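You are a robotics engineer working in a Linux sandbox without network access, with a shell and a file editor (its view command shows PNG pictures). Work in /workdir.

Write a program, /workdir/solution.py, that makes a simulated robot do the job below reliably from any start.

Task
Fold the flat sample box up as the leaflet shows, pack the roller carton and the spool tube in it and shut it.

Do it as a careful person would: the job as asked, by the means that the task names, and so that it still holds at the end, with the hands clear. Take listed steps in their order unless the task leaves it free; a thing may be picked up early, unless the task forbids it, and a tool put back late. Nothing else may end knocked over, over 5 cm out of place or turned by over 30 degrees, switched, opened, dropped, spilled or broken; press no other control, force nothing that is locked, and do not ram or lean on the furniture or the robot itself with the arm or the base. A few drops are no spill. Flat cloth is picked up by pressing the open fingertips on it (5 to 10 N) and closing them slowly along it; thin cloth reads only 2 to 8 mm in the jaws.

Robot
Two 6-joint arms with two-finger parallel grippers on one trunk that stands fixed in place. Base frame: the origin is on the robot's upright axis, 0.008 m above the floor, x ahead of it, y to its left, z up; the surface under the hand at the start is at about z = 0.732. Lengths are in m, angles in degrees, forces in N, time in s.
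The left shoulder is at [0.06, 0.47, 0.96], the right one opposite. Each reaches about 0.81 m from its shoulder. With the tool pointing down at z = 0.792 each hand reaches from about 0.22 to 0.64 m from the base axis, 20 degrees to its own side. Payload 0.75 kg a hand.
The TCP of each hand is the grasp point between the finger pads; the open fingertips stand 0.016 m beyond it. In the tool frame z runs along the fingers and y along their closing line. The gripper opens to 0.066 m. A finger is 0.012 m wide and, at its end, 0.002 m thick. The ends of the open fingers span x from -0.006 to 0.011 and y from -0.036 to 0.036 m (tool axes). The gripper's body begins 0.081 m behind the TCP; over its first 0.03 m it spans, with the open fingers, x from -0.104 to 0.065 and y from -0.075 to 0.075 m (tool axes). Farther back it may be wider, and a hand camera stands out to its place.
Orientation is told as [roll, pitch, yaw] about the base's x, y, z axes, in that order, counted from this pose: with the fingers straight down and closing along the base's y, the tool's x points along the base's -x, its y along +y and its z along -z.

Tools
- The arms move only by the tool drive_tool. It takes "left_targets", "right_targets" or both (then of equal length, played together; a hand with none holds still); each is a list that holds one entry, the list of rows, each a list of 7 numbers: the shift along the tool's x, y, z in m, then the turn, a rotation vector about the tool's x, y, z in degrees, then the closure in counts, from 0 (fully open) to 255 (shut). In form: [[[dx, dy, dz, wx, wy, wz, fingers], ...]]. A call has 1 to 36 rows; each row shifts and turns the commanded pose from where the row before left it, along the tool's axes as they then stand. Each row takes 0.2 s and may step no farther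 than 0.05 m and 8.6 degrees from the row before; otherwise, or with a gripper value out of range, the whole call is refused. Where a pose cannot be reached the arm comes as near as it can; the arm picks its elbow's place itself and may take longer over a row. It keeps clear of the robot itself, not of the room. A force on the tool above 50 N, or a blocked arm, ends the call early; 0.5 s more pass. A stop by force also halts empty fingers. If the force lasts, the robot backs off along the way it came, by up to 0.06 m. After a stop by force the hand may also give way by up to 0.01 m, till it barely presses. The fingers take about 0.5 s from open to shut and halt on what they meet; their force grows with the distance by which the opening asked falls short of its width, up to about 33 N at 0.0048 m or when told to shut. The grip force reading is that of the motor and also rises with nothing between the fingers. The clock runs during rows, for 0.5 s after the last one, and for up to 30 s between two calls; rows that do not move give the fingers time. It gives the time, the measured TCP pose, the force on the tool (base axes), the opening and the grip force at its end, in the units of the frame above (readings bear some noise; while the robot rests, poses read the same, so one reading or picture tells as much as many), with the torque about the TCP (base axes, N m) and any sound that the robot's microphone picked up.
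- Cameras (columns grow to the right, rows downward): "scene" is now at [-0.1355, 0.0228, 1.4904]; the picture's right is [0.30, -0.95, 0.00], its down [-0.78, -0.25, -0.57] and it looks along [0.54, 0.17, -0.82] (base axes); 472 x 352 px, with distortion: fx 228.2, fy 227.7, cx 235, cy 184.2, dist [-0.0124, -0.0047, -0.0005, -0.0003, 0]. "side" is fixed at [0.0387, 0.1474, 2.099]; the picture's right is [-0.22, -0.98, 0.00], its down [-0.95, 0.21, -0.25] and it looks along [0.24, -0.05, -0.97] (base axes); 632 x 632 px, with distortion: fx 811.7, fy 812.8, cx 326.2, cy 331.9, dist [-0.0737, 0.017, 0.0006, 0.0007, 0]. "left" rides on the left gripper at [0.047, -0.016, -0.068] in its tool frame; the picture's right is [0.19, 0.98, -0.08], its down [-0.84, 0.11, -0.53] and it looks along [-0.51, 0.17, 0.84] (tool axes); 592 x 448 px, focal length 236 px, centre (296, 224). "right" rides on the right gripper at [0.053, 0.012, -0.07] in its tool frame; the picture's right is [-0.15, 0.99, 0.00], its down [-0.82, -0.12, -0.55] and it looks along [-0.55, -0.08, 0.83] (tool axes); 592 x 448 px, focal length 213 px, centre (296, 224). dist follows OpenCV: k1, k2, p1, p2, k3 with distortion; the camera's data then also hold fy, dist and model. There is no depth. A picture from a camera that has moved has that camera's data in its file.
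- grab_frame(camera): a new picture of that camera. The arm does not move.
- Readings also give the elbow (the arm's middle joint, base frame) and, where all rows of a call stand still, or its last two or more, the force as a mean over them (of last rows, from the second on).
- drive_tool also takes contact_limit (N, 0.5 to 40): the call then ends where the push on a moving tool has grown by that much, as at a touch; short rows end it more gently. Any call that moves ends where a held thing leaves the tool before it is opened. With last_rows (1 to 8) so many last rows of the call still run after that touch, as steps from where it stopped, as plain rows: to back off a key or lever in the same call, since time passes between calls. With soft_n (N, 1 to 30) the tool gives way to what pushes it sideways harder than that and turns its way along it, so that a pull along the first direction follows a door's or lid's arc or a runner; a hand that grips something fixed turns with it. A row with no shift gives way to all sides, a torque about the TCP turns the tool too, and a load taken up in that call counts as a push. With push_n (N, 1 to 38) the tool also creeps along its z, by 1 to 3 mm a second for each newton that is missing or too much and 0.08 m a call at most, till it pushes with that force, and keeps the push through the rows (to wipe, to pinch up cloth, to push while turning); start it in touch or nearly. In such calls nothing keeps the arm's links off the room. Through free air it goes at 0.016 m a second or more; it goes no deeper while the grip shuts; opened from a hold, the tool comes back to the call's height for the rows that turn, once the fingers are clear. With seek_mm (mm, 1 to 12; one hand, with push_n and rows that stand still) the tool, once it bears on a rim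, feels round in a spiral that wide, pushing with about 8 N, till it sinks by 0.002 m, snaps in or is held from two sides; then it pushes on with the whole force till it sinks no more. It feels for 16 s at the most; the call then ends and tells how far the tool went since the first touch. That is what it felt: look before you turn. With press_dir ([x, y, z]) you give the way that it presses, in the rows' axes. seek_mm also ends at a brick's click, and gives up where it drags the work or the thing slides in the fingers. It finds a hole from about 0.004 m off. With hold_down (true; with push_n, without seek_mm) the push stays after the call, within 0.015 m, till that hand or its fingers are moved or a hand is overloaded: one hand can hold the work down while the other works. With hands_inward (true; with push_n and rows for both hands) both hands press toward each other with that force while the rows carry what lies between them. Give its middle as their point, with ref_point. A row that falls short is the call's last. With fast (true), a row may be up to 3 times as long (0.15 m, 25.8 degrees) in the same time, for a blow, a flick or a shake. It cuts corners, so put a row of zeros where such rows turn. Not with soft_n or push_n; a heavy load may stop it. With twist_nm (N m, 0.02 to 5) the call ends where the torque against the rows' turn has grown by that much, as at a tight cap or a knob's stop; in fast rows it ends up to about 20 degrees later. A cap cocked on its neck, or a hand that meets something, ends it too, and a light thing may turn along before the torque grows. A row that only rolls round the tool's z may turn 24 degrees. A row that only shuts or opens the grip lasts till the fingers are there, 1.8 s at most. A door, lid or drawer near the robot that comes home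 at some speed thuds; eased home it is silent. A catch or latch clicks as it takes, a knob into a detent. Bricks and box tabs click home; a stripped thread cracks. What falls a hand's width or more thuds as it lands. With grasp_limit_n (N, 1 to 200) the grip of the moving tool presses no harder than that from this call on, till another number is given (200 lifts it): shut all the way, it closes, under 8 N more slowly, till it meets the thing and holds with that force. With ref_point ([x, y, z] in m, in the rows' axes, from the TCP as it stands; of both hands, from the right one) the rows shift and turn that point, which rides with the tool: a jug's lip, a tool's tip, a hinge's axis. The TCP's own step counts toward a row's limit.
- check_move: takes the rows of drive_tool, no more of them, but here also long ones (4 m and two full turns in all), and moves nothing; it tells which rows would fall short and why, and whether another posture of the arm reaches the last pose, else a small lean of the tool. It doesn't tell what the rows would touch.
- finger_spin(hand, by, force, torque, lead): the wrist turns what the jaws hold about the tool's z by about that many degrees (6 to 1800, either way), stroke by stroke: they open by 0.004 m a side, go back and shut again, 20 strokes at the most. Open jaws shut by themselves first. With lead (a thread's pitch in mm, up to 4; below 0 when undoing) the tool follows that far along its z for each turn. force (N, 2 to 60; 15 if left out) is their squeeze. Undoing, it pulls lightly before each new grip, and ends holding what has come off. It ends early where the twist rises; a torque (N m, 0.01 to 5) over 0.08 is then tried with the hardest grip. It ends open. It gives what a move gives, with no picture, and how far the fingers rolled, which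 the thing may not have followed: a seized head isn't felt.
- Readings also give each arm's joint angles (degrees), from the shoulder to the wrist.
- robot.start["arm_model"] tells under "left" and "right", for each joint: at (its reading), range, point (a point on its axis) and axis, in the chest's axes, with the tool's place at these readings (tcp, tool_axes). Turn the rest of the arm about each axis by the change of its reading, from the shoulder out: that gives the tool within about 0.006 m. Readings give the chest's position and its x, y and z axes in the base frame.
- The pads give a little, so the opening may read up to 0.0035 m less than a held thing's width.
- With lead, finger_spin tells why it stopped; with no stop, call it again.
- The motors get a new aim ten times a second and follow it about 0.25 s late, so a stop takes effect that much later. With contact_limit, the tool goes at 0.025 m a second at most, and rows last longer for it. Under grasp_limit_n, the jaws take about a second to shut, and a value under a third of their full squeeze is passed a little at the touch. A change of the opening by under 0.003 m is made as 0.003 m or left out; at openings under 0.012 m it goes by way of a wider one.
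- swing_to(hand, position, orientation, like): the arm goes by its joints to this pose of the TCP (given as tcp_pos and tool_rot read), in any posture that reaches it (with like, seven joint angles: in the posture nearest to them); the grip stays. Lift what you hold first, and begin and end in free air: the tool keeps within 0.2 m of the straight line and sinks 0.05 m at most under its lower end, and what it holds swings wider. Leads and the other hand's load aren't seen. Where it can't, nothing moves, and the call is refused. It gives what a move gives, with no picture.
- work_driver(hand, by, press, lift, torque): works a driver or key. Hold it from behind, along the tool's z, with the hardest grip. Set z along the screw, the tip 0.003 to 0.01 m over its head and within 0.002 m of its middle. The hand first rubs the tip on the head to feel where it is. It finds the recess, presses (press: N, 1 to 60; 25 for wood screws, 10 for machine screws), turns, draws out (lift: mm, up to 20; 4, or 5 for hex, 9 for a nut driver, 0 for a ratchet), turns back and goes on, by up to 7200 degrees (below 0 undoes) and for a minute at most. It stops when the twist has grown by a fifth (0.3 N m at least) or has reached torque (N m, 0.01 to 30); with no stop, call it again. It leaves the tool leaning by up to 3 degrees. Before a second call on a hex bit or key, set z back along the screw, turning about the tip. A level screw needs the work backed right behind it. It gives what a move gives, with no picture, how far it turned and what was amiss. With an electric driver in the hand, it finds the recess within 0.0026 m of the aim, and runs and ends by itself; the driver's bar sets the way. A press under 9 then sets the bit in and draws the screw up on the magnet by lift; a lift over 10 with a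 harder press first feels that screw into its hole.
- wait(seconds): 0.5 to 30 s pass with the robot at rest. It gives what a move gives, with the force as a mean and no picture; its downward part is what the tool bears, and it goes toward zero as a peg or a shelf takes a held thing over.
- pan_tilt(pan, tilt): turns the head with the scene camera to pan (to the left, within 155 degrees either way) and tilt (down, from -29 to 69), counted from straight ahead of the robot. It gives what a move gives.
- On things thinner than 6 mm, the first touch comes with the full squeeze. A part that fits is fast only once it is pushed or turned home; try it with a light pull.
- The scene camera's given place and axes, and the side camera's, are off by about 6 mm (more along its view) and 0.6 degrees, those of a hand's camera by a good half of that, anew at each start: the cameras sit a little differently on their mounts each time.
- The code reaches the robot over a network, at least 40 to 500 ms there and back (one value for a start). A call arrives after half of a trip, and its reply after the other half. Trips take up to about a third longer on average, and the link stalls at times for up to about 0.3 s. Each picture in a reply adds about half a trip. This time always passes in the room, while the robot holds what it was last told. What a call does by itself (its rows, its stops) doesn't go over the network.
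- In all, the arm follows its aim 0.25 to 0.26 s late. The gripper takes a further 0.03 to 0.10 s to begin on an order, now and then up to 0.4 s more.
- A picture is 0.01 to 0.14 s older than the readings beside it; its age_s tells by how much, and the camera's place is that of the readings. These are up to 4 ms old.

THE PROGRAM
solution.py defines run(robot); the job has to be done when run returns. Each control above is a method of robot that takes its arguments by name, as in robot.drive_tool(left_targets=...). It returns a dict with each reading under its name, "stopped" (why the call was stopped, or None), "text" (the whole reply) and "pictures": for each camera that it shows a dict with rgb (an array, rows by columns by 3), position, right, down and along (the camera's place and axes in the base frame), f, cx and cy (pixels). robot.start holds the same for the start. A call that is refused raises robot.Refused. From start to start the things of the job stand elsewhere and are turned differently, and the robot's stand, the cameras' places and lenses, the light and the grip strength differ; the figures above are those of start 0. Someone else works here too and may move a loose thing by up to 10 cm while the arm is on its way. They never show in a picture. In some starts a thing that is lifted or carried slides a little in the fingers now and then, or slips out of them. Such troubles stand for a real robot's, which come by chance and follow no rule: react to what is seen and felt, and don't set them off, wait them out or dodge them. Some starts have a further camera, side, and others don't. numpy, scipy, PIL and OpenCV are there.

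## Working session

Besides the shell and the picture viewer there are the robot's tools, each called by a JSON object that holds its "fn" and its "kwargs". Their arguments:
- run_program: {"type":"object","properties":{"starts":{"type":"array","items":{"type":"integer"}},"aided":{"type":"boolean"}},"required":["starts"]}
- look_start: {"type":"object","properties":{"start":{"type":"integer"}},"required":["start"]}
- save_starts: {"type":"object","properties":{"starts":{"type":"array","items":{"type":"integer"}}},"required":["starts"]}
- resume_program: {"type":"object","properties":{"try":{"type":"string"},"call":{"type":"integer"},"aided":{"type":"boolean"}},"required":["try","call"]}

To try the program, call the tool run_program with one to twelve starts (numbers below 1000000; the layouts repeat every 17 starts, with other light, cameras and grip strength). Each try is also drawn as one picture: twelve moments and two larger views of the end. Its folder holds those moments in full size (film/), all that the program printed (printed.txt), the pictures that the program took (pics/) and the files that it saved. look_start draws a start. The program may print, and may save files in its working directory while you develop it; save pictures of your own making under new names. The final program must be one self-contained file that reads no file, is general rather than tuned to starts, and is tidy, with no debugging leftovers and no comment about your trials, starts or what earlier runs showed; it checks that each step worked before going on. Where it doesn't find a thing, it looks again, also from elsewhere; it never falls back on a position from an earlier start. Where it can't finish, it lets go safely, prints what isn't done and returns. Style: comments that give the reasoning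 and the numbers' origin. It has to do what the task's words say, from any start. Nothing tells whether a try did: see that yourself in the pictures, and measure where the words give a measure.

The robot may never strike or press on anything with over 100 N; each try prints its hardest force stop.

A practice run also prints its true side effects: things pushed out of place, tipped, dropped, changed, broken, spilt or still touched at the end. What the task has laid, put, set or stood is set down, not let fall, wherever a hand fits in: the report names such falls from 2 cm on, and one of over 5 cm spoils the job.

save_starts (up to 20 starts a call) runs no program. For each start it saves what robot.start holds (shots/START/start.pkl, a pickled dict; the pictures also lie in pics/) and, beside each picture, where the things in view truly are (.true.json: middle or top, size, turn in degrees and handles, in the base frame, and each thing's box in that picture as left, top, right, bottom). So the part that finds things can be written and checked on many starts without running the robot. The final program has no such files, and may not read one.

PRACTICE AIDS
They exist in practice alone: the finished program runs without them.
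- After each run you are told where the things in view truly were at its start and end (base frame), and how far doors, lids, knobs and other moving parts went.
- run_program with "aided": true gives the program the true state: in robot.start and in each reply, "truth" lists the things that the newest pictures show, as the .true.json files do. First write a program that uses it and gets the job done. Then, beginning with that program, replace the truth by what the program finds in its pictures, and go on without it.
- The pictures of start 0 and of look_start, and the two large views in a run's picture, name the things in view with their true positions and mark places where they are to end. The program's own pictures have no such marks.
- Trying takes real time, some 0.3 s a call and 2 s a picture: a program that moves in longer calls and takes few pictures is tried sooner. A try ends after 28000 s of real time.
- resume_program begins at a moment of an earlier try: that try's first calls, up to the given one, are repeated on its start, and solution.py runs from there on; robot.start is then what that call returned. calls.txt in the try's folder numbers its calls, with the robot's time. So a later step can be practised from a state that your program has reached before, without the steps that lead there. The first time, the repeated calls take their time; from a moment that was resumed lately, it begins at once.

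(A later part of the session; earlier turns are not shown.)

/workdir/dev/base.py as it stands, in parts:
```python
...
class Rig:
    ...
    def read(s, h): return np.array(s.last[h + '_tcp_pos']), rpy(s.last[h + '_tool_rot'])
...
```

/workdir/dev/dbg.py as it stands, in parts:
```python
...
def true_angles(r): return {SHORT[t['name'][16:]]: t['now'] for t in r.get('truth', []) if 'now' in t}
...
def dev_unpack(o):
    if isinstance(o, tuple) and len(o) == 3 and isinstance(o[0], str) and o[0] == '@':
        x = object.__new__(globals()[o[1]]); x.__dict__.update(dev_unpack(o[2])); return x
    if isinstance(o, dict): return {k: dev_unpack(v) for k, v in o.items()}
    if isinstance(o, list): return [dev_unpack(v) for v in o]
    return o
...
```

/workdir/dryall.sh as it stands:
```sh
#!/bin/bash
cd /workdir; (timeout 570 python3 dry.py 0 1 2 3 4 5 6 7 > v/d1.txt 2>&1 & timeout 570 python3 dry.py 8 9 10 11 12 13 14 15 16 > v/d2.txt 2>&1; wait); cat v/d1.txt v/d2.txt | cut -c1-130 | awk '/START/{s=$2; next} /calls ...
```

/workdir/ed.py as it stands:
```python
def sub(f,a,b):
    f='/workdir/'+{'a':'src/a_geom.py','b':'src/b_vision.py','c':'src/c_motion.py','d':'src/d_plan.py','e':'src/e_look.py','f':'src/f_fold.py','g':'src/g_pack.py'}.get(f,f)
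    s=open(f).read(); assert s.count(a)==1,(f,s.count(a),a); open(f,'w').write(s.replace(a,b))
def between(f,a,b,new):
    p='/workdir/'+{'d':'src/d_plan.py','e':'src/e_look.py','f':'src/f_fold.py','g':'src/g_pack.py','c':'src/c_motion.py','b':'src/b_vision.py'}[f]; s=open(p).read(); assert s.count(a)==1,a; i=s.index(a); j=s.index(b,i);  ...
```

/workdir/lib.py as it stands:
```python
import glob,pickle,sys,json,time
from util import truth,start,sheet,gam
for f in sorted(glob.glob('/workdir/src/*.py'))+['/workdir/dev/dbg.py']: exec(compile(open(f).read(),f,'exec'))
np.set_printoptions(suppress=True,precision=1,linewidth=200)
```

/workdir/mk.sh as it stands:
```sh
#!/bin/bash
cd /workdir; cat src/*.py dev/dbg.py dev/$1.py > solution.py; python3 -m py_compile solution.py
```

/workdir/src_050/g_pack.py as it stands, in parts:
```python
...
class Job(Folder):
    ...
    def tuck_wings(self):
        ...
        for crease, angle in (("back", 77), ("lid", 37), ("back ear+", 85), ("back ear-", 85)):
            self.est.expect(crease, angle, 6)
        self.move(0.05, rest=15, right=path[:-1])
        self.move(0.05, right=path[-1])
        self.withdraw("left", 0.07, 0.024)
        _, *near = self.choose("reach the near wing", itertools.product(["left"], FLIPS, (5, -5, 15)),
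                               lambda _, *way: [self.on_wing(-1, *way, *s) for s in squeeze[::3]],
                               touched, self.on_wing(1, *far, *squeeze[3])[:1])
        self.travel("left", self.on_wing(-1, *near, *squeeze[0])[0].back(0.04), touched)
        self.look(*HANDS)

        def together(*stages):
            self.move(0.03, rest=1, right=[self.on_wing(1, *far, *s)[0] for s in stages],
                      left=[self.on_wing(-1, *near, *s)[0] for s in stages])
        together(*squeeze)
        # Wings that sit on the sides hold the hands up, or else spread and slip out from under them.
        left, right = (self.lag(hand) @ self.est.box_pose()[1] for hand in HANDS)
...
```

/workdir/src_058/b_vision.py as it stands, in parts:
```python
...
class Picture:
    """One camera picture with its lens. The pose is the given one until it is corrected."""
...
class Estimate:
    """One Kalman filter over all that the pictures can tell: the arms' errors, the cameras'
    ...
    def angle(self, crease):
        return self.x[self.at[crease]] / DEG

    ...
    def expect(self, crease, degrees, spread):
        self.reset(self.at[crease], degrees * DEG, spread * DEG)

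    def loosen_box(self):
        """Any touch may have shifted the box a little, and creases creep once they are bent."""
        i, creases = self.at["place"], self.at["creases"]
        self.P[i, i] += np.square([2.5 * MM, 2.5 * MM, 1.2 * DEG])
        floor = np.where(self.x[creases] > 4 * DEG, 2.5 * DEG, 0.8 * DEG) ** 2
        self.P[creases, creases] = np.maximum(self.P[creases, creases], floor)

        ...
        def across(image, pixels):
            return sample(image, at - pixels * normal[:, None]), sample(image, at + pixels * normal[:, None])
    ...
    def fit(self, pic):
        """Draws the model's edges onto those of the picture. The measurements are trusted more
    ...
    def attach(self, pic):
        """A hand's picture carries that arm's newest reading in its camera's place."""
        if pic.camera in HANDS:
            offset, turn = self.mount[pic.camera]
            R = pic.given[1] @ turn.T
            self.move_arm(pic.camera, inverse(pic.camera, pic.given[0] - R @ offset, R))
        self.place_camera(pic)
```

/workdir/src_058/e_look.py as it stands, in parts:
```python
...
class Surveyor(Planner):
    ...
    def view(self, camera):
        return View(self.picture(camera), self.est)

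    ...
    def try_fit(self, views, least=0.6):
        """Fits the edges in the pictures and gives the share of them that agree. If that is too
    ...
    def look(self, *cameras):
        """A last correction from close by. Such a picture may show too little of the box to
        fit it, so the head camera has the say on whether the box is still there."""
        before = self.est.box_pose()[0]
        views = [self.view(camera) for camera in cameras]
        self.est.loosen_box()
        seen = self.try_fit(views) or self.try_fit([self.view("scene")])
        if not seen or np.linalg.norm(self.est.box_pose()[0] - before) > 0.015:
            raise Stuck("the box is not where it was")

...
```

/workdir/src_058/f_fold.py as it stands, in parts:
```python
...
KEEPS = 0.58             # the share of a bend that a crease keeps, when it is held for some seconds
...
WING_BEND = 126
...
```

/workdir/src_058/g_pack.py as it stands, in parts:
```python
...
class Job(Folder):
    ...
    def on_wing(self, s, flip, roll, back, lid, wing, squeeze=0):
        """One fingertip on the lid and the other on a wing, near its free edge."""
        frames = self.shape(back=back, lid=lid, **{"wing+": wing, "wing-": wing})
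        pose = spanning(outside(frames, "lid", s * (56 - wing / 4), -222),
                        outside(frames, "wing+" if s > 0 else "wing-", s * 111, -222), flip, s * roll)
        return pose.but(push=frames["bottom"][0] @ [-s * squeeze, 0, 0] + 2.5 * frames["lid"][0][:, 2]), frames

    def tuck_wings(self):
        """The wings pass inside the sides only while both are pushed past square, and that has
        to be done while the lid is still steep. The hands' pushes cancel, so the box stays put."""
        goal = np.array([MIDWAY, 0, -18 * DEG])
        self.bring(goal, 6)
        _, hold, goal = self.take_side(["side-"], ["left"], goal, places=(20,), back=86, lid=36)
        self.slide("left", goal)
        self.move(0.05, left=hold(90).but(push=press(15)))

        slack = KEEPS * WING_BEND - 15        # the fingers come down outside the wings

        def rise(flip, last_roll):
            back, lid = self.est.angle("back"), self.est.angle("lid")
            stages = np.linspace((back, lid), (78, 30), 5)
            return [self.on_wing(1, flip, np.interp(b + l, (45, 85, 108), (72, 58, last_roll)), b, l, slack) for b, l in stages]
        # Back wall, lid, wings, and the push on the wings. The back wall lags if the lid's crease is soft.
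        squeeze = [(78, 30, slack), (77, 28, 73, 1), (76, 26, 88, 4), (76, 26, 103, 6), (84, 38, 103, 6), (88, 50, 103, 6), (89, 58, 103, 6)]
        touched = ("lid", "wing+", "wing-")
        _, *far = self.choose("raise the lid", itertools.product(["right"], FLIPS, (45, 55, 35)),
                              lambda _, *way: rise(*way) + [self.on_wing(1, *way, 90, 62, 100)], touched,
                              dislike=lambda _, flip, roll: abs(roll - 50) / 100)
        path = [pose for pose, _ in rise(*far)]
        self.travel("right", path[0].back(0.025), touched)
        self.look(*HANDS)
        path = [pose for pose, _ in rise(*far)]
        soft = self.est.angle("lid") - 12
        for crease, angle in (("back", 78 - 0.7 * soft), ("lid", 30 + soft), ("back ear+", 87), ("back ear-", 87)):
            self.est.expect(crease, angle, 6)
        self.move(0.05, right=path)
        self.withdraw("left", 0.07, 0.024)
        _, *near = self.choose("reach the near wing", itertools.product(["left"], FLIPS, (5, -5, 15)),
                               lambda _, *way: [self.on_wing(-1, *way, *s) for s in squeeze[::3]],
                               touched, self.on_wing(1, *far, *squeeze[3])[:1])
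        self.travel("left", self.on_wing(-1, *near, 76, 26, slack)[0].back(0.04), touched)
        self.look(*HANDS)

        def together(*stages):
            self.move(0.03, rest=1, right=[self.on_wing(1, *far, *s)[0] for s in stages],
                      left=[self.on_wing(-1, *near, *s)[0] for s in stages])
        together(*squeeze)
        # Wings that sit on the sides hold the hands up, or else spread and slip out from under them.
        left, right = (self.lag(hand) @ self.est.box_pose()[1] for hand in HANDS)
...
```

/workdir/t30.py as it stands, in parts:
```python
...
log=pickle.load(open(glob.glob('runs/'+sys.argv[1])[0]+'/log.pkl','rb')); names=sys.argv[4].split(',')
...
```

```bash
cd /workdir
grep -n "wing\|flap" src/a_geom.py; cat dry.py | head -70; python3 show.py 058_start13 378-379 393-394
```

```text
167:        "flap": ("lid", (0, -260.3), (0, -1), both([(65, -300), (76.5, -260.3)])),
178:        panels["wing" + tag] = ("lid", (s * 81.7, -191.3), (s, 0), side(
"""dry.py start... : kinematic dry run; things are found in the start's own scene picture, creases go as expected"""
import sys,glob,pickle,time,traceback
src=''.join(open(f).read() for f in sorted(glob.glob('/workdir/src/*.py')))
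open('/workdir/v/dry_src.py','w').write(src); exec(compile(src,'/workdir/v/dry_src.py','exec'))
from util import truth
V='-v' in sys.argv
class Fake:
    class Refused(Exception): pass
    def __init__(s,i):
        s.start=pickle.load(open('/workdir/shots/%d/start.pkl'%i,'rb')); s.r={k:v for k,v in s.start.items() if k not in('pictures','truth')}; s.r['stopped']=None; s.r['heard']='click'; s.n=0; s.t=0; s.width=CARD
    def reply(s): s.n+=1; s.t+=.8; return dict(s.r)
    def swing_to(s,hand,position,orientation,like): s.r[hand+'_tcp_pos']=position; s.r[hand+'_tool_rot']=orientation; return s.reply()
    def wait(s,seconds): s.t+=seconds; return s.reply()
    def pan_tilt(s,**k): return s.reply()
    def drive_tool(s,**k):
        assert len({len(k[h+'_targets'][0]) for h in HANDS if h+'_targets' in k})==1
        for h in HANDS:
            if h+'_targets' not in k: continue
            p=np.array(s.r[h+'_tcp_pos']); R=Rotation.from_euler('xyz',s.r[h+'_tool_rot'],degrees=True).as_matrix()@DOWN
            for row in k[h+'_targets'][0]:
                if np.linalg.norm(row[:3])>.05 or np.linalg.norm(row[3:6])>8.6: raise s.Refused('row %.3f %.1f'%(np.linalg.norm(row[:3]),np.linalg.norm(row[3:6])))
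                p=p+R@row[:3]; R=R@rot(np.array(row[3:6])*DEG)
            s.t+=.2*len(k[h+'_targets'][0])
            s.r[h+'_tcp_pos']=p.tolist(); s.r[h+'_tool_rot']=Rotation.from_matrix(R@DOWN).as_euler('xyz',degrees=True).tolist()
            s.r[h+'_gripper_width']=max(OPEN*(1-row[6]/255),.05 if getattr(s,'lev',0) and row[6]<250 else s.width)
        return s.reply()
class Dry(Job):
    pics=0
    def choose_station(s):
        import os
        Job.choose_station(s)
        if 'ST' in os.environ: s.aside=eval(os.environ['ST'])
    def lag(s,h): return 0*Job.lag(s,h)
    def slide(s,hand,place):
        if V: print('  ',s.k,'slide',hand,(place/[MM,MM,DEG]).round())
        s.slides+=' %d'%s.k; Job.slide(s,hand,place)
    slides=''
    def view(s,c): s.pics+=1
    def look(s,*c): s.pics+=len(c)
    def try_fit(s,v,least=0): return 1
    def make_out(s,v): return True
    def match_silhouettes(s,*a): pass
    def find_item(s,n,v): return True
    def calibrate(s,hand,ways):
        s.take_turn(hand)
        for way in ways:
            middle,axes=s.est.box_pose(); s.go_and_view(hand,middle+axes[:,1]*(.04 if hand=='left' else -.07),*way); s.pics+=1
    def lever(s,*a):
        s.robot.lev=True
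        try: return Job.lever(s,*a)
        finally: s.robot.lev=False
    def carry(s,name,*a):
        s.robot.width=ITEMS[name][1]
        try: Job.carry(s,name,*a)
        finally: s.robot.width=CARD
    def survey(s):
        pic=Picture('scene',s.robot.start['pictures']['scene']); s.est.attach(pic); view=View(pic,s.est)
        assert s.find_box(view,range(-180,180,6)) and Job.try_fit(s,[view])
        view=View(pic,s.est)
        foot,_=view.find_outline(view.pic.light/0.4,functools.partial(rim,LEAFLET,10),s.bench(),range(-90,91,6))
        s.obstacles['leaflet']=solid(placed(np.r_[LEAFLET,LEAFLET[:2]+[.19,0,0]],foot,s.bench()))
        s.bench_edges=bench_outline(view,placed(EDGE_POINT,s.place(),0),placed(card_outline(s.est,view.pic,.025)[1],s.place(),s.bench()),s.bench())
        for n in ITEMS: t=s.T[n]; s.put_item(n,np.array([*t['centre'][:2],t['yaw']*DEG]))
        for h in HANDS: s.swing(h,PARKED[h])
        s.calibrate('left',[(0.32,15,0),(0.24,30,-60),(0.22,15,30)])
    def choose(s,what,options,path_of,touched=(),partner=(),dislike=None,limit=2.5):
        t0=time.process_time(); options=list(options)
        try: o=Job.choose(s,what,options,path_of,touched,partner,dislike,limit); bad=''
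        except Stuck: o=Job.choose(s,what,options,path_of,touched,partner,dislike,1e12); bad='NO ROOM'
        m={}
/workdir/runs/058_start13 4
```

View /workdir/v/a.png

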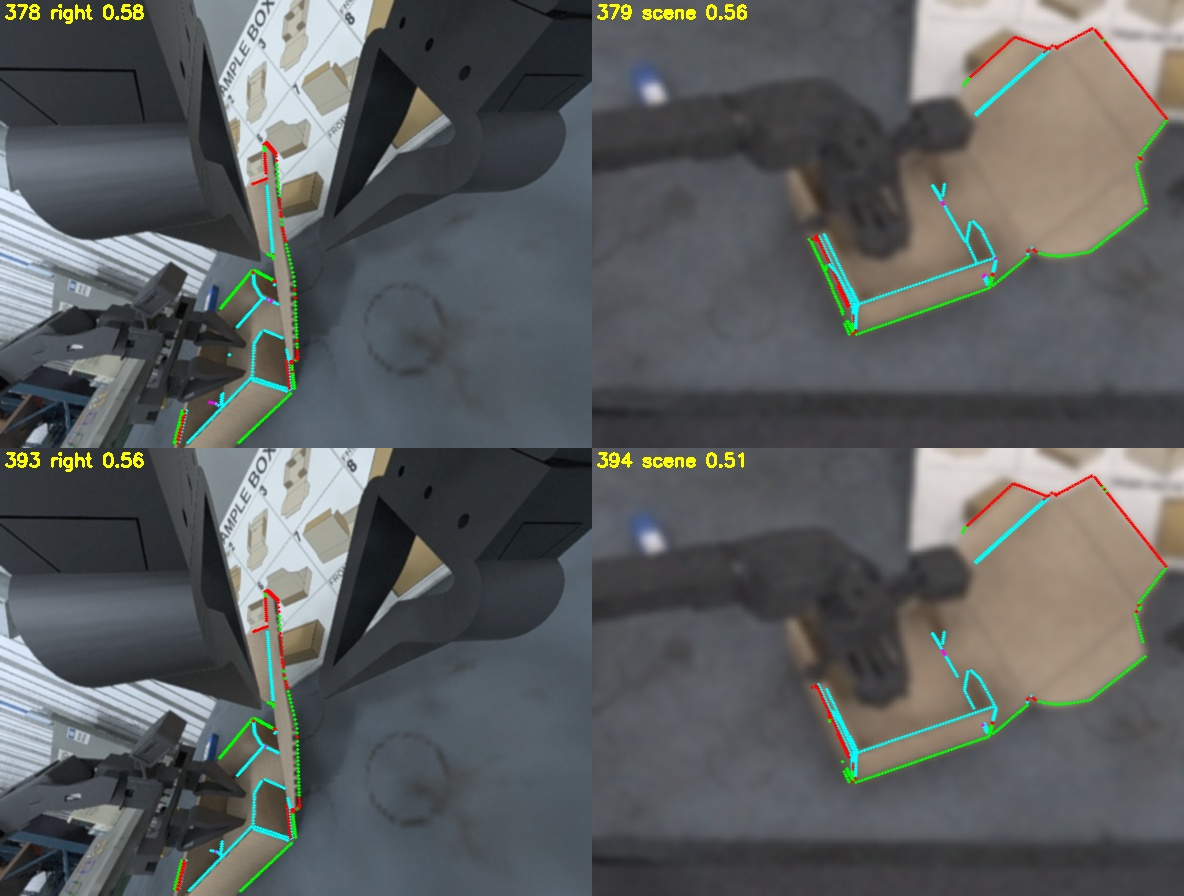

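```bash
cd /workdir && sed -n 1,75p src/b_vision.py; grep -n "    def " src/b_vision.py | tr '\n' ' '; sed -n '/def visible_edges/,/def fit_fingers/p' src/b_vision.py; sed -n 176,181p src/a_geom.py
```

```text
# ---------------------------------------------------------------- pictures

class Picture:
    """One camera picture with its lens. The pose is the given one until it is corrected."""

    def __init__(self, camera, data):
        self.camera = camera
        self.rgb = cv2.GaussianBlur(data["rgb"].astype(np.float32), (0, 0), 0.8)
        self.size = np.array(self.rgb.shape[1::-1])
        self.focal = np.array([data["f"], data.get("fy", data["f"])])
        self.centre = np.array([data["cx"], data["cy"]]) - 0.5
        self.dist = np.array(data.get("dist", np.zeros(5)), float)
        u, _, v = np.linalg.svd(np.array([data["right"], data["down"], data["along"]]).T)
        self.given = (np.array(data["position"], float), u @ v)
        self.eye, self.axes = self.given
        red, blue = self.rgb[..., 0], self.rgb[..., 2]
        self.warmth = (red - blue) / (red + blue + 12)     # hardly changed by shade
        self.brown = (red - 0.8 * blue) / 25               # linear, so that blur does not shift an edge
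        self.light = np.log(self.rgb.sum(-1) + 20)

    def project(self, points):
        d = (points - self.eye) @ self.axes
        xy = d[..., :2] / np.maximum(d[..., 2:], 1e-3)
        if self.dist.any():
            k1, k2, p1, p2, k3 = self.dist
            x, y = xy[..., 0], xy[..., 1]
            r2 = np.minimum(x * x + y * y, 3.0)
            k = 1 + r2 * (k1 + r2 * (k2 + r2 * k3))
            xy = np.stack([x * k + 2 * p1 * x * y + p2 * (r2 + 2 * x * x),
                           y * k + p1 * (r2 + 2 * y * y) + 2 * p2 * x * y], -1)
        return xy * self.focal + self.centre

    def shows(self, points, margin=2):
        uv = self.project(points)
        ahead = (points - self.eye) @ self.axes[:, 2] > 0.015
        return ahead & (uv > margin).all(-1) & (uv < self.size - 1 - margin).all(-1)

    def rays(self, uv):
        lens = np.array([[self.focal[0], 0, self.centre[0]], [0, self.focal[1], self.centre[1]], [0, 0, 1]])
        xy = cv2.undistortPoints(uv[:, None].astype(float), lens, self.dist)[:, 0]
        return np.c_[xy, np.ones(len(xy))] @ self.axes.T


def sample(image, uv):
    return map_coordinates(image, [uv[..., 1], uv[..., 0]], order=1, mode="nearest")


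def card_hits(frames, eye, rays):
    """For each panel and ray, the multiple of the ray at which it meets the panel (or inf)."""
    hits = np.full((len(NAMES), len(rays)), np.inf)
    for number, name in enumerate(NAMES):
        R, t = frames[name]
        o, d = (eye - t) @ R, rays @ R
        k = -o[2] / np.where(abs(d[:, 2]) < 1e-9, 1e-9, d[:, 2])
        meets = (k > 0) & (panel_at(o[0] + k * d[:, 0], o[1] + k * d[:, 1]) == number)
        hits[number, meets] = k[meets]
    return hits


def solid_hits(solids, eye, rays):
    """The multiple of each ray at which it first enters one of the (planes, margin) solids."""
    first = np.full(len(rays), np.inf)
    for planes, margin in solids:
        gap = planes[:, :3] @ eye + planes[:, 3] - margin
        if gap.max() < 0:
            continue                   # the eye is inside this one
        rate = rays @ planes[:, :3].T
        k = -gap / np.where(abs(rate) < 1e-12, 1e-12, rate)
        enter = np.where(rate < 0, k, 0).max(1)
        leave = np.where(rate >= 0, k, np.inf).min(1)
        first = np.where(enter < leave, np.minimum(first, enter), first)
    return first

8:    def __init__(self, camera, data): 23:    def project(self, points): 35:    def shows(self, points, margin=2): 40:    def rays(self, uv): 86:    def __init__(self, start): 114:    def take_readings(self, reply): 120:    def move_arm(self, hand, q): 130:    def hand_pose(self, hand, q=None, slopes=False): 147:    def joints_for(self, hand, tip, R, rounds=3): 155:    def place_camera(self, pic): 169:    def box_pose(self): 173:    def angles(self): 176:    def angle(self, crease): 179:    def doubt(self, crease): 182:    def frames(self): 185:    def reset(self, i, value, spread): 191:    def expect(self, crease, degrees, spread): 194:    def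 loosen_box(self): 201:    def robot_solids(self, camera): 213:    def outline(self, pic, frames, which): 228:    def visible_edges(self, pic, frames, solids, which): 245:    def card_mask(self, pic): 252:    def edge_strength(self, pic, mask, uv, normal, steps, on_card): 256:        def across(image, pixels): 264:    def fit(self, pic): 318:    def fit_fingers(self, pic): 328:        def seen(m, points): 336:        def step_up(at, n): 358:    def attach(self, pic):     def visible_edges(self, pic, frames, solids, which):
        """Those of the edge samples that are in plain view, and whether card lies behind them."""
        bend = np.array([frames[c][0][:, 2] @ frames[PANELS[c][0]][0][:, 2] for c in CREASES] + [0])
        which = which[bend[EDGE_CREASE[which]] < math.cos(35 * DEG)]
        p, _, across = self.outline(pic, frames, which)
        rays = p - pic.eye
        far = np.linalg.norm(rays, axis=1)
        beside = across * (3 * far / pic.focal[0])[:, None]
        seen = pic.shows(p, 4)
        for shift in (-beside, beside):
            hits = card_hits(frames, pic.eye, rays + shift)
            hits[EDGE_PANEL[which], np.arange(len(which))] = np.inf
            seen &= hits.min(0) > 1 - (5 * MM + 6 * far / pic.focal[0]) / far
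            seen &= solid_hits(solids, pic.eye, rays + shift) > 1
        on_card = np.isfinite(hits.min(0))
        return which[seen], on_card[seen]

    def card_mask(self, pic):
        """1 on card, 0 elsewhere. The bench is 0.19 to 0.38 less warm than the card under any
        light, the black hands and the white leaflet lie between, the yellow carton far above."""
        card = self.card_warmth.get(pic.camera)
        low, high = (0.085, 0.5) if card is None else (card - 0.12, card + 0.22)
        return np.clip(np.minimum(pic.warmth - low, high - pic.warmth) / 0.06 + 0.5, 0, 1)

    def edge_strength(self, pic, mask, uv, normal, steps, on_card):
        """How much like the expected edge the picture is, at these steps along each normal."""
        at = uv[:, None] + steps[None, :, None] * normal[:, None]

        def across(image, pixels):
            return sample(image, at - pixels * normal[:, None]), sample(image, at + pixels * normal[:, None])
        inside, outside = across(mask, 2.0)
        warm = np.subtract(*across(pic.brown, 1.0))
        shade = np.subtract(*across(pic.light, 1.0))
        free = inside * (1 - 0.8 * outside) * np.maximum(warm, 0)
        return np.where(on_card[:, None], inside * outside * abs(shade) / 0.1, free)

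    def fit(self, pic):
        """Draws the model's edges onto those of the picture. The measurements are trusted more
        from round to round, and each is sought only as far off as the estimate is unsure."""
        x0, information = self.x.copy(), np.linalg.inv(self.P)
        P, mask = self.P, self.card_mask(pic)
        for turn, slack in enumerate((40, 20, 10, 5, 2, 0, 0)):
            A = self.place_camera(pic)
            frames = self.frames()
            if turn in (0, 2, 4):
                which, on_card = self.visible_edges(pic, frames, self.robot_solids(pic.camera),
                                                    np.arange(len(EDGE_PANEL)))
                if len(which) < 10:
                    self.x = x0
                    return 0.0, 0
            p, along, across = self.outline(pic, frames, which)
            uv = pic.project(p)
            slope = np.stack([(pic.project(p + 1e-5 * e) - uv) / 1e-5 for e in np.eye(3)], -1)
            normal = unit(np.einsum("nij,nj->ni", slope, along)[:, ::-1] * [1, -1] + 1e-9)
            normal *= np.sign(np.einsum("ni,nij,nj->n", normal, slope, across))[:, None]
            g = np.einsum("ni,nij->nj", normal, slope)
            J = -np.c_[g, np.cross(p - pic.eye, g)] @ A
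            J[:, self.at["box"]] = np.c_[g, np.cross(p - frames["bottom"][1], g)]
            for k, crease in enumerate(CREASES):
                (R, t), (_, at, out, _) = frames[crease], PANELS[crease]
                J[:, self.at[crease]] = (np.cross(p - t - R @ at, g) @ R @ np.cross(out, EZ)
                                         * HANGS[EDGE_PANEL[which], k])
            own = np.hypot(0.5, 0.4 * MM * np.linalg.norm(g, axis=1)) * np.where(on_card, 1.6, 1)
            unsure = np.minimum(np.sqrt(((J @ P) * J).sum(1) + 4 * own ** 2), 25)
            steps = np.arange(-1, 1.001, 1 / 50) * max(2.5 * unsure.max(), 8)
            strength = self.edge_strength(pic, mask, uv, normal, steps, on_card)
            peak = (strength >= np.roll(strength, 1, 1)) & (strength > np.roll(strength, -1, 1))
            score = np.minimum(strength, 1) * peak * np.exp(-0.5 * (steps / (1.5 * unsure[:, None])) ** 2)
            best = score[:, 1:-1].argmax(1) + 1
            a, b, c = (strength[np.arange(len(best)), best + k] for k in (-1, 0, 1))
            miss = steps[best] + (steps[1] - steps[0]) * np.clip(
                0.5 * (a - c) / np.minimum(a - 2 * b + c, -1e-6), -1, 1)
            found = (b > 0.35) & (abs(miss) < 3 * unsure)
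            trust = found * np.minimum(b, 1) / ((2.5 * own) ** 2 + slack ** 2)
            change = np.zeros(len(x0))
            for shrink in (1, 0.6, 0.35):
                scale = np.maximum(shrink * unsure, 1.5 * own)
                w = trust / (1 + ((miss - J @ change) / scale) ** 2) ** 2
                P = np.linalg.inv(information + (J.T * w) @ J)
                change = P @ (J.T @ (w * miss) + information @ (x0 - self.x))
            self.x = self.x + change
        agree = found & (abs(miss - J @ change) < 3 * own)
        self.P = (P + P.T) / 2
        self.place_camera(pic)
        self.agreed = (which, agree, on_card)
        free = agree & ~on_card
        if free.sum() > 40 and pic.camera not in self.card_warmth:
            self.card_warmth[pic.camera] = float(np.median(sample(pic.warmth, (uv - 4 * normal)[free])))
        return free.sum() / max((~on_card).sum(), 1), (~on_card).sum()

    def fit_fingers(self, pic):
        panels["back ear" + tag] = ("side" + tag, (s * 111.5, -71), (0, -1), side(
            [(90, -126.3), (123, -126.3), (133, -107), (133, -71), (90, -71)]))
        panels["wing" + tag] = ("lid", (s * 81.7, -191.3), (s, 0), side(
            [(81.7, -253.3), (122, -239), (122, -173.5), (114, -159), (106, -147), (98, -138),
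             (90, -131.5), (81.7, -129.5)]))
    return {name: (parent, np.array([*at, 0]) * MM, np.array([*out, 0.0]), np.array(outline) * MM)
```

```bash
cd /workdir && cat insp_db.py insp_test.py | cut -c1-220; ls -la v/*.pkl
```

```text
# all (hand, scene) picture pairs of aided runs, with the state before and the truth
from lib import *
db={}
for d in sorted(sum((glob.glob('runs/%s*'%p) for p in sys.argv[1:]),[])):
    log=pickle.load(open(d+'/log.pkl','rb')); step=0
    ck=[int(l.split()[3]) for l in open(d+'/out.txt') if l.startswith('CHECKPOINT')]
    first=[int(l.split()[1]) for l in open(d+'/out.txt') if l.startswith('STEP')][0]
    for k in range(1,len(log)-1):
        p,a,b=log[k-1:k+2]
        if p[1]!='grab_frame' and a[1]==b[1]=='grab_frame' and 'scene' in b[3]['pictures'] and 'scene' not in a[3]['pictures']:
            step=first+sum(c<a[0] for c in ck)
            T={**true_angles(a[3]),**true_angles(b[3])}
            if max(T.values(),default=0)<1.5: continue
            box=[t for t in a[3]['truth']+b[3]['truth'] if t['name']=='flat sample box']
            db[d[5:],a[0]]=(step,{**a[3]['pictures'],**b[3]['pictures']},a[4],T,box[0] if box else None)
pickle.dump(db,open('insp.pkl','wb')); print(len(db))
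from lib import *
import lib, os, multiprocessing as mp
Estimate.fit=lib._fit
db=pickle.load(open('/workdir/insp.pkl','rb'))
def setup(key):
    step,pics,st,T,box=db[key]; job=dev_unpack(pickle.loads(st)); views=[]
    job.locked=('front','top','inner','side+','side-','front ear+','front ear-') if step>7 else ()
    for c in job.locked: job.est.expect(c,89.5,2)
    for cam in pics:
        pic=Picture(cam,pics[cam]); job.est.attach(pic); views.append(View(pic,job.est))
    return job,views,T,step
def one(key):
    job,views,T,step=setup(key); est=job.est; t0=time.process_time(); a0={c:(est.angle(c),est.doubt(c)) for c in CREASES}
    if hasattr(job,'make_out'): ok=job.make_out(views)
    else:
        unsure=[c for c in CREASES if est.doubt(c)>5]; est.loosen_box(); job.match_silhouettes(views,unsure); ok=job.try_fit(views)
    tol=lambda c: 25 if c in('top','inner') else 12 if 'ear' in c else 8
    bad=' '.join('%s=%.0f%s>%.0f(%.0f)'%(short(c),a0[c][0],'?'*int(a0[c][1]>5),est.angle(c),v) for c,v in T.items() if abs(est.angle(c)-v)>tol(c))
    return key,step,ok,job.last,bad,time.process_time()-t0
if __name__=='__main__':
    cv2.setNumThreads(1)
    keys=list(db)
    if '-s' in sys.argv:
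        S='033.14:286,437,443,460 042.0:314,398 042.2:330,340 042.3:330,339,406 042.5:272,343,410,464 042.7:290,364,376,388,417,483,496,520 042.9:439,442,445,467 043.2:150,160,163,166 043.3:341,344,347,363,383,406 043.5:
        keys=[(s[:3]+'_start'+s[4:s.index(':')],int(c)) for s in S.split() for c in s.split(':')[1].split(',')]
    with mp.Pool() as p: R=p.map(one,keys,2)
    for key,step,ok,last,bad,t in R:
        if (bad or not ok) and '-q' not in sys.argv: print(key[0].replace('_start','.'),key[1],'s%d'%step,'' if ok else 'FAIL','%.2f'%last,bad)
    print(len(R),'bad',sum(bool(r[4]) for r in R),'fail',sum(not r[2] for r in R),'time %.1f max %.1f'%(np.mean([r[5] for r in R]),max(r[5] for r in R)))
-rw-r--r-- 1 agent agent 467366303 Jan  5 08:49 v/items.pkl
```

```bash
cd /workdir && cat lib.py; cp src/b_vision.py v/b_old.py; cat > e1.py <<'EOF'
from ed import *
sub('b','''        free = inside * (1 - 0.8 * outside) * np.maximum(warm, 0)
''','''        # Before the white leaflet, card is no browner, but it is much darker.
        dark = np.subtract(*across(pic.rgb[..., 2], 1.0)) / -30 * (np.subtract(*across(pic.light, 2.5)) < -0.2)
        free = inside * (1 - 0.8 * outside) * np.maximum(warm, dark).clip(0)
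''')
EOF
python3 e1.py; ./mk.sh full; cat > t38.py <<'EOF'
from lib import *
import lib, multiprocessing as mp
Estimate.fit=lib._fit
new=Estimate.edge_strength
G=dict(lib.__dict__); exec(open('v/b_old.py').read(),G); old=G['Estimate'].edge_strength
def one(d):
    out=[]; T={}
    for e in pickle.load(open(d+'/log.pkl','rb')):
        T.update(true_angles(e[3]))
        if e[1]!='grab_frame' or e[0]<20: continue
        cam=list(e[3]['pictures'])[0]; r=[]
        for f in (old,new):
            Estimate.edge_strength=f
            job=dev_unpack(pickle.loads(e[4])); pic=Picture(cam,e[3]['pictures'][cam]); job.est.attach(pic); job.est.loosen_box()
            a=job.est.fit(pic)[0]; r+=[a,sum(abs(job.est.angle(c)-v) for c,v in T.items() if c in('back','lid','flap','wing+','wing-','side+','side-'))]
        out.append((d[5:]+':%d'%e[0]+cam[0],*r))
    return out
cv2.setNumThreads(1)
R=sum(mp.Pool(2).map(one,sorted(glob.glob('runs/058*')),1),[]); A=np.array([r[1:] for r in R])
print(len(A),A.mean(0).round(3),(A[:,0]<.6).sum(),(A[:,2]<.6).sum())
print('worse',[(r[0][9:],*np.round(r[1:],2)) for r in R if r[4]>r[2]+8 and r[3]>.6])
print('better',sum(r[4]<r[2]-8 and r[3]>.6 for r in R))
print('low',' '.join('%s=%.2f'%(r[0][9:],r[3]) for r in R if .4<r[3]<.66 and r[4]<25))
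EOF
timeout 570 python3 t38.py | sed 's/np.float64//g'
```

```text
import glob,pickle,sys,json,time
from util import truth,start,sheet,gam
for f in sorted(glob.glob('/workdir/src/*.py'))+['/workdir/dev/dbg.py']: exec(compile(open(f).read(),f,'exec'))
np.set_printoptions(suppress=True,precision=1,linewidth=200)
1029 [0.8 9.2 0.8 9.1] 118 101
worse []
better 1
low 10:324r=0.45 10:437r=0.57 11:146r=0.60 11:429l=0.64 11:468r=0.66 13:179r=0.65 13:328l=0.64 24:440l=0.49 24:459r=0.48 34:120r=0.44 34:136r=0.48 34:214l=0.42 34:463l=0.62 34:512l=0.58 35:164s=0.41 38:153r=0.51 38:428r=0.55 38:445r=0.52 39:104r=0.62 39:175r=0.64 39:179l=0.65 39:205l=0.61 39:245l=0.66 39:326r=0.56 39:337l=0.64 39:341r=0.63 39:456l=0.56 39:457r=0.44 39:486l=0.42
```

```bash
cd /workdir
cat > e1.py <<'EOF'
from ed import *
sub('e','''self.try_fit(views) or self.try_fit([self.view("scene")])''','''self.try_fit(views) or self.try_fit([self.view("scene")], 0.5)''')
between('g','''        slack = KEEPS * WING_BEND - 15''','''        touched = ("lid", "wing+"''','''        # The wings meet the sides once the lid has leant over by 44 degrees. At much less than 35,
        # the finger's push would be too level, and would shove the box once that is let go.
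        upright = 90 - 0.4 * max(self.est.angle("lid"), 0)        # a soft lid leaves the back wall behind
        leant, slack = 125 - upright, KEEPS * WING_BEND - 15

        def rise(flip, last_roll):
            back, lid = self.est.angle("back"), self.est.angle("lid")
            stages = np.linspace((back, lid), (upright, leant), 6)
            return [self.on_wing(1, flip, np.interp(b + l, (45, 85, 108), (72, 58, last_roll)), b, l, slack) for b, l in stages]
        # Back wall, lid, wings, and the push on the wings.
        squeeze = [(upright, leant, slack), (upright, leant - 1, 73, 1), (upright, leant - 3, 88, 3), (upright, leant - 3, 101, 5),
                   (upright, leant + 8, 101, 5), (88, 52, 101, 5), (89, 58, 101, 5)]
''')
between('g','''        soft = self.est.angle("lid") - 12''','''            self.est.expect(crease, angle, 6)''','''        for crease, angle in (("back", upright - 2), ("lid", leant + 2), ("back ear+", 89), ("back ear-", 89)):
''')
sub('g','''self.on_wing(-1, *near, 76, 26, slack)[0]''','''self.on_wing(-1, *near, *squeeze[0])[0]''')
EOF
python3 e1.py; ./mk.sh full; ./dryall.sh | grep -v "other hand=-[25] 0s"
```

```text
5:   12  move the right hand right 0.09 0.08 | leaflet=-3 0s
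11:   1 NO ROOM carry the roller carton right (-1, 45, -10, 22) 41 3.142 | reach=-48 3s
11:   1  move the right hand right 0.15 0.08 | reach=-3 0s
```

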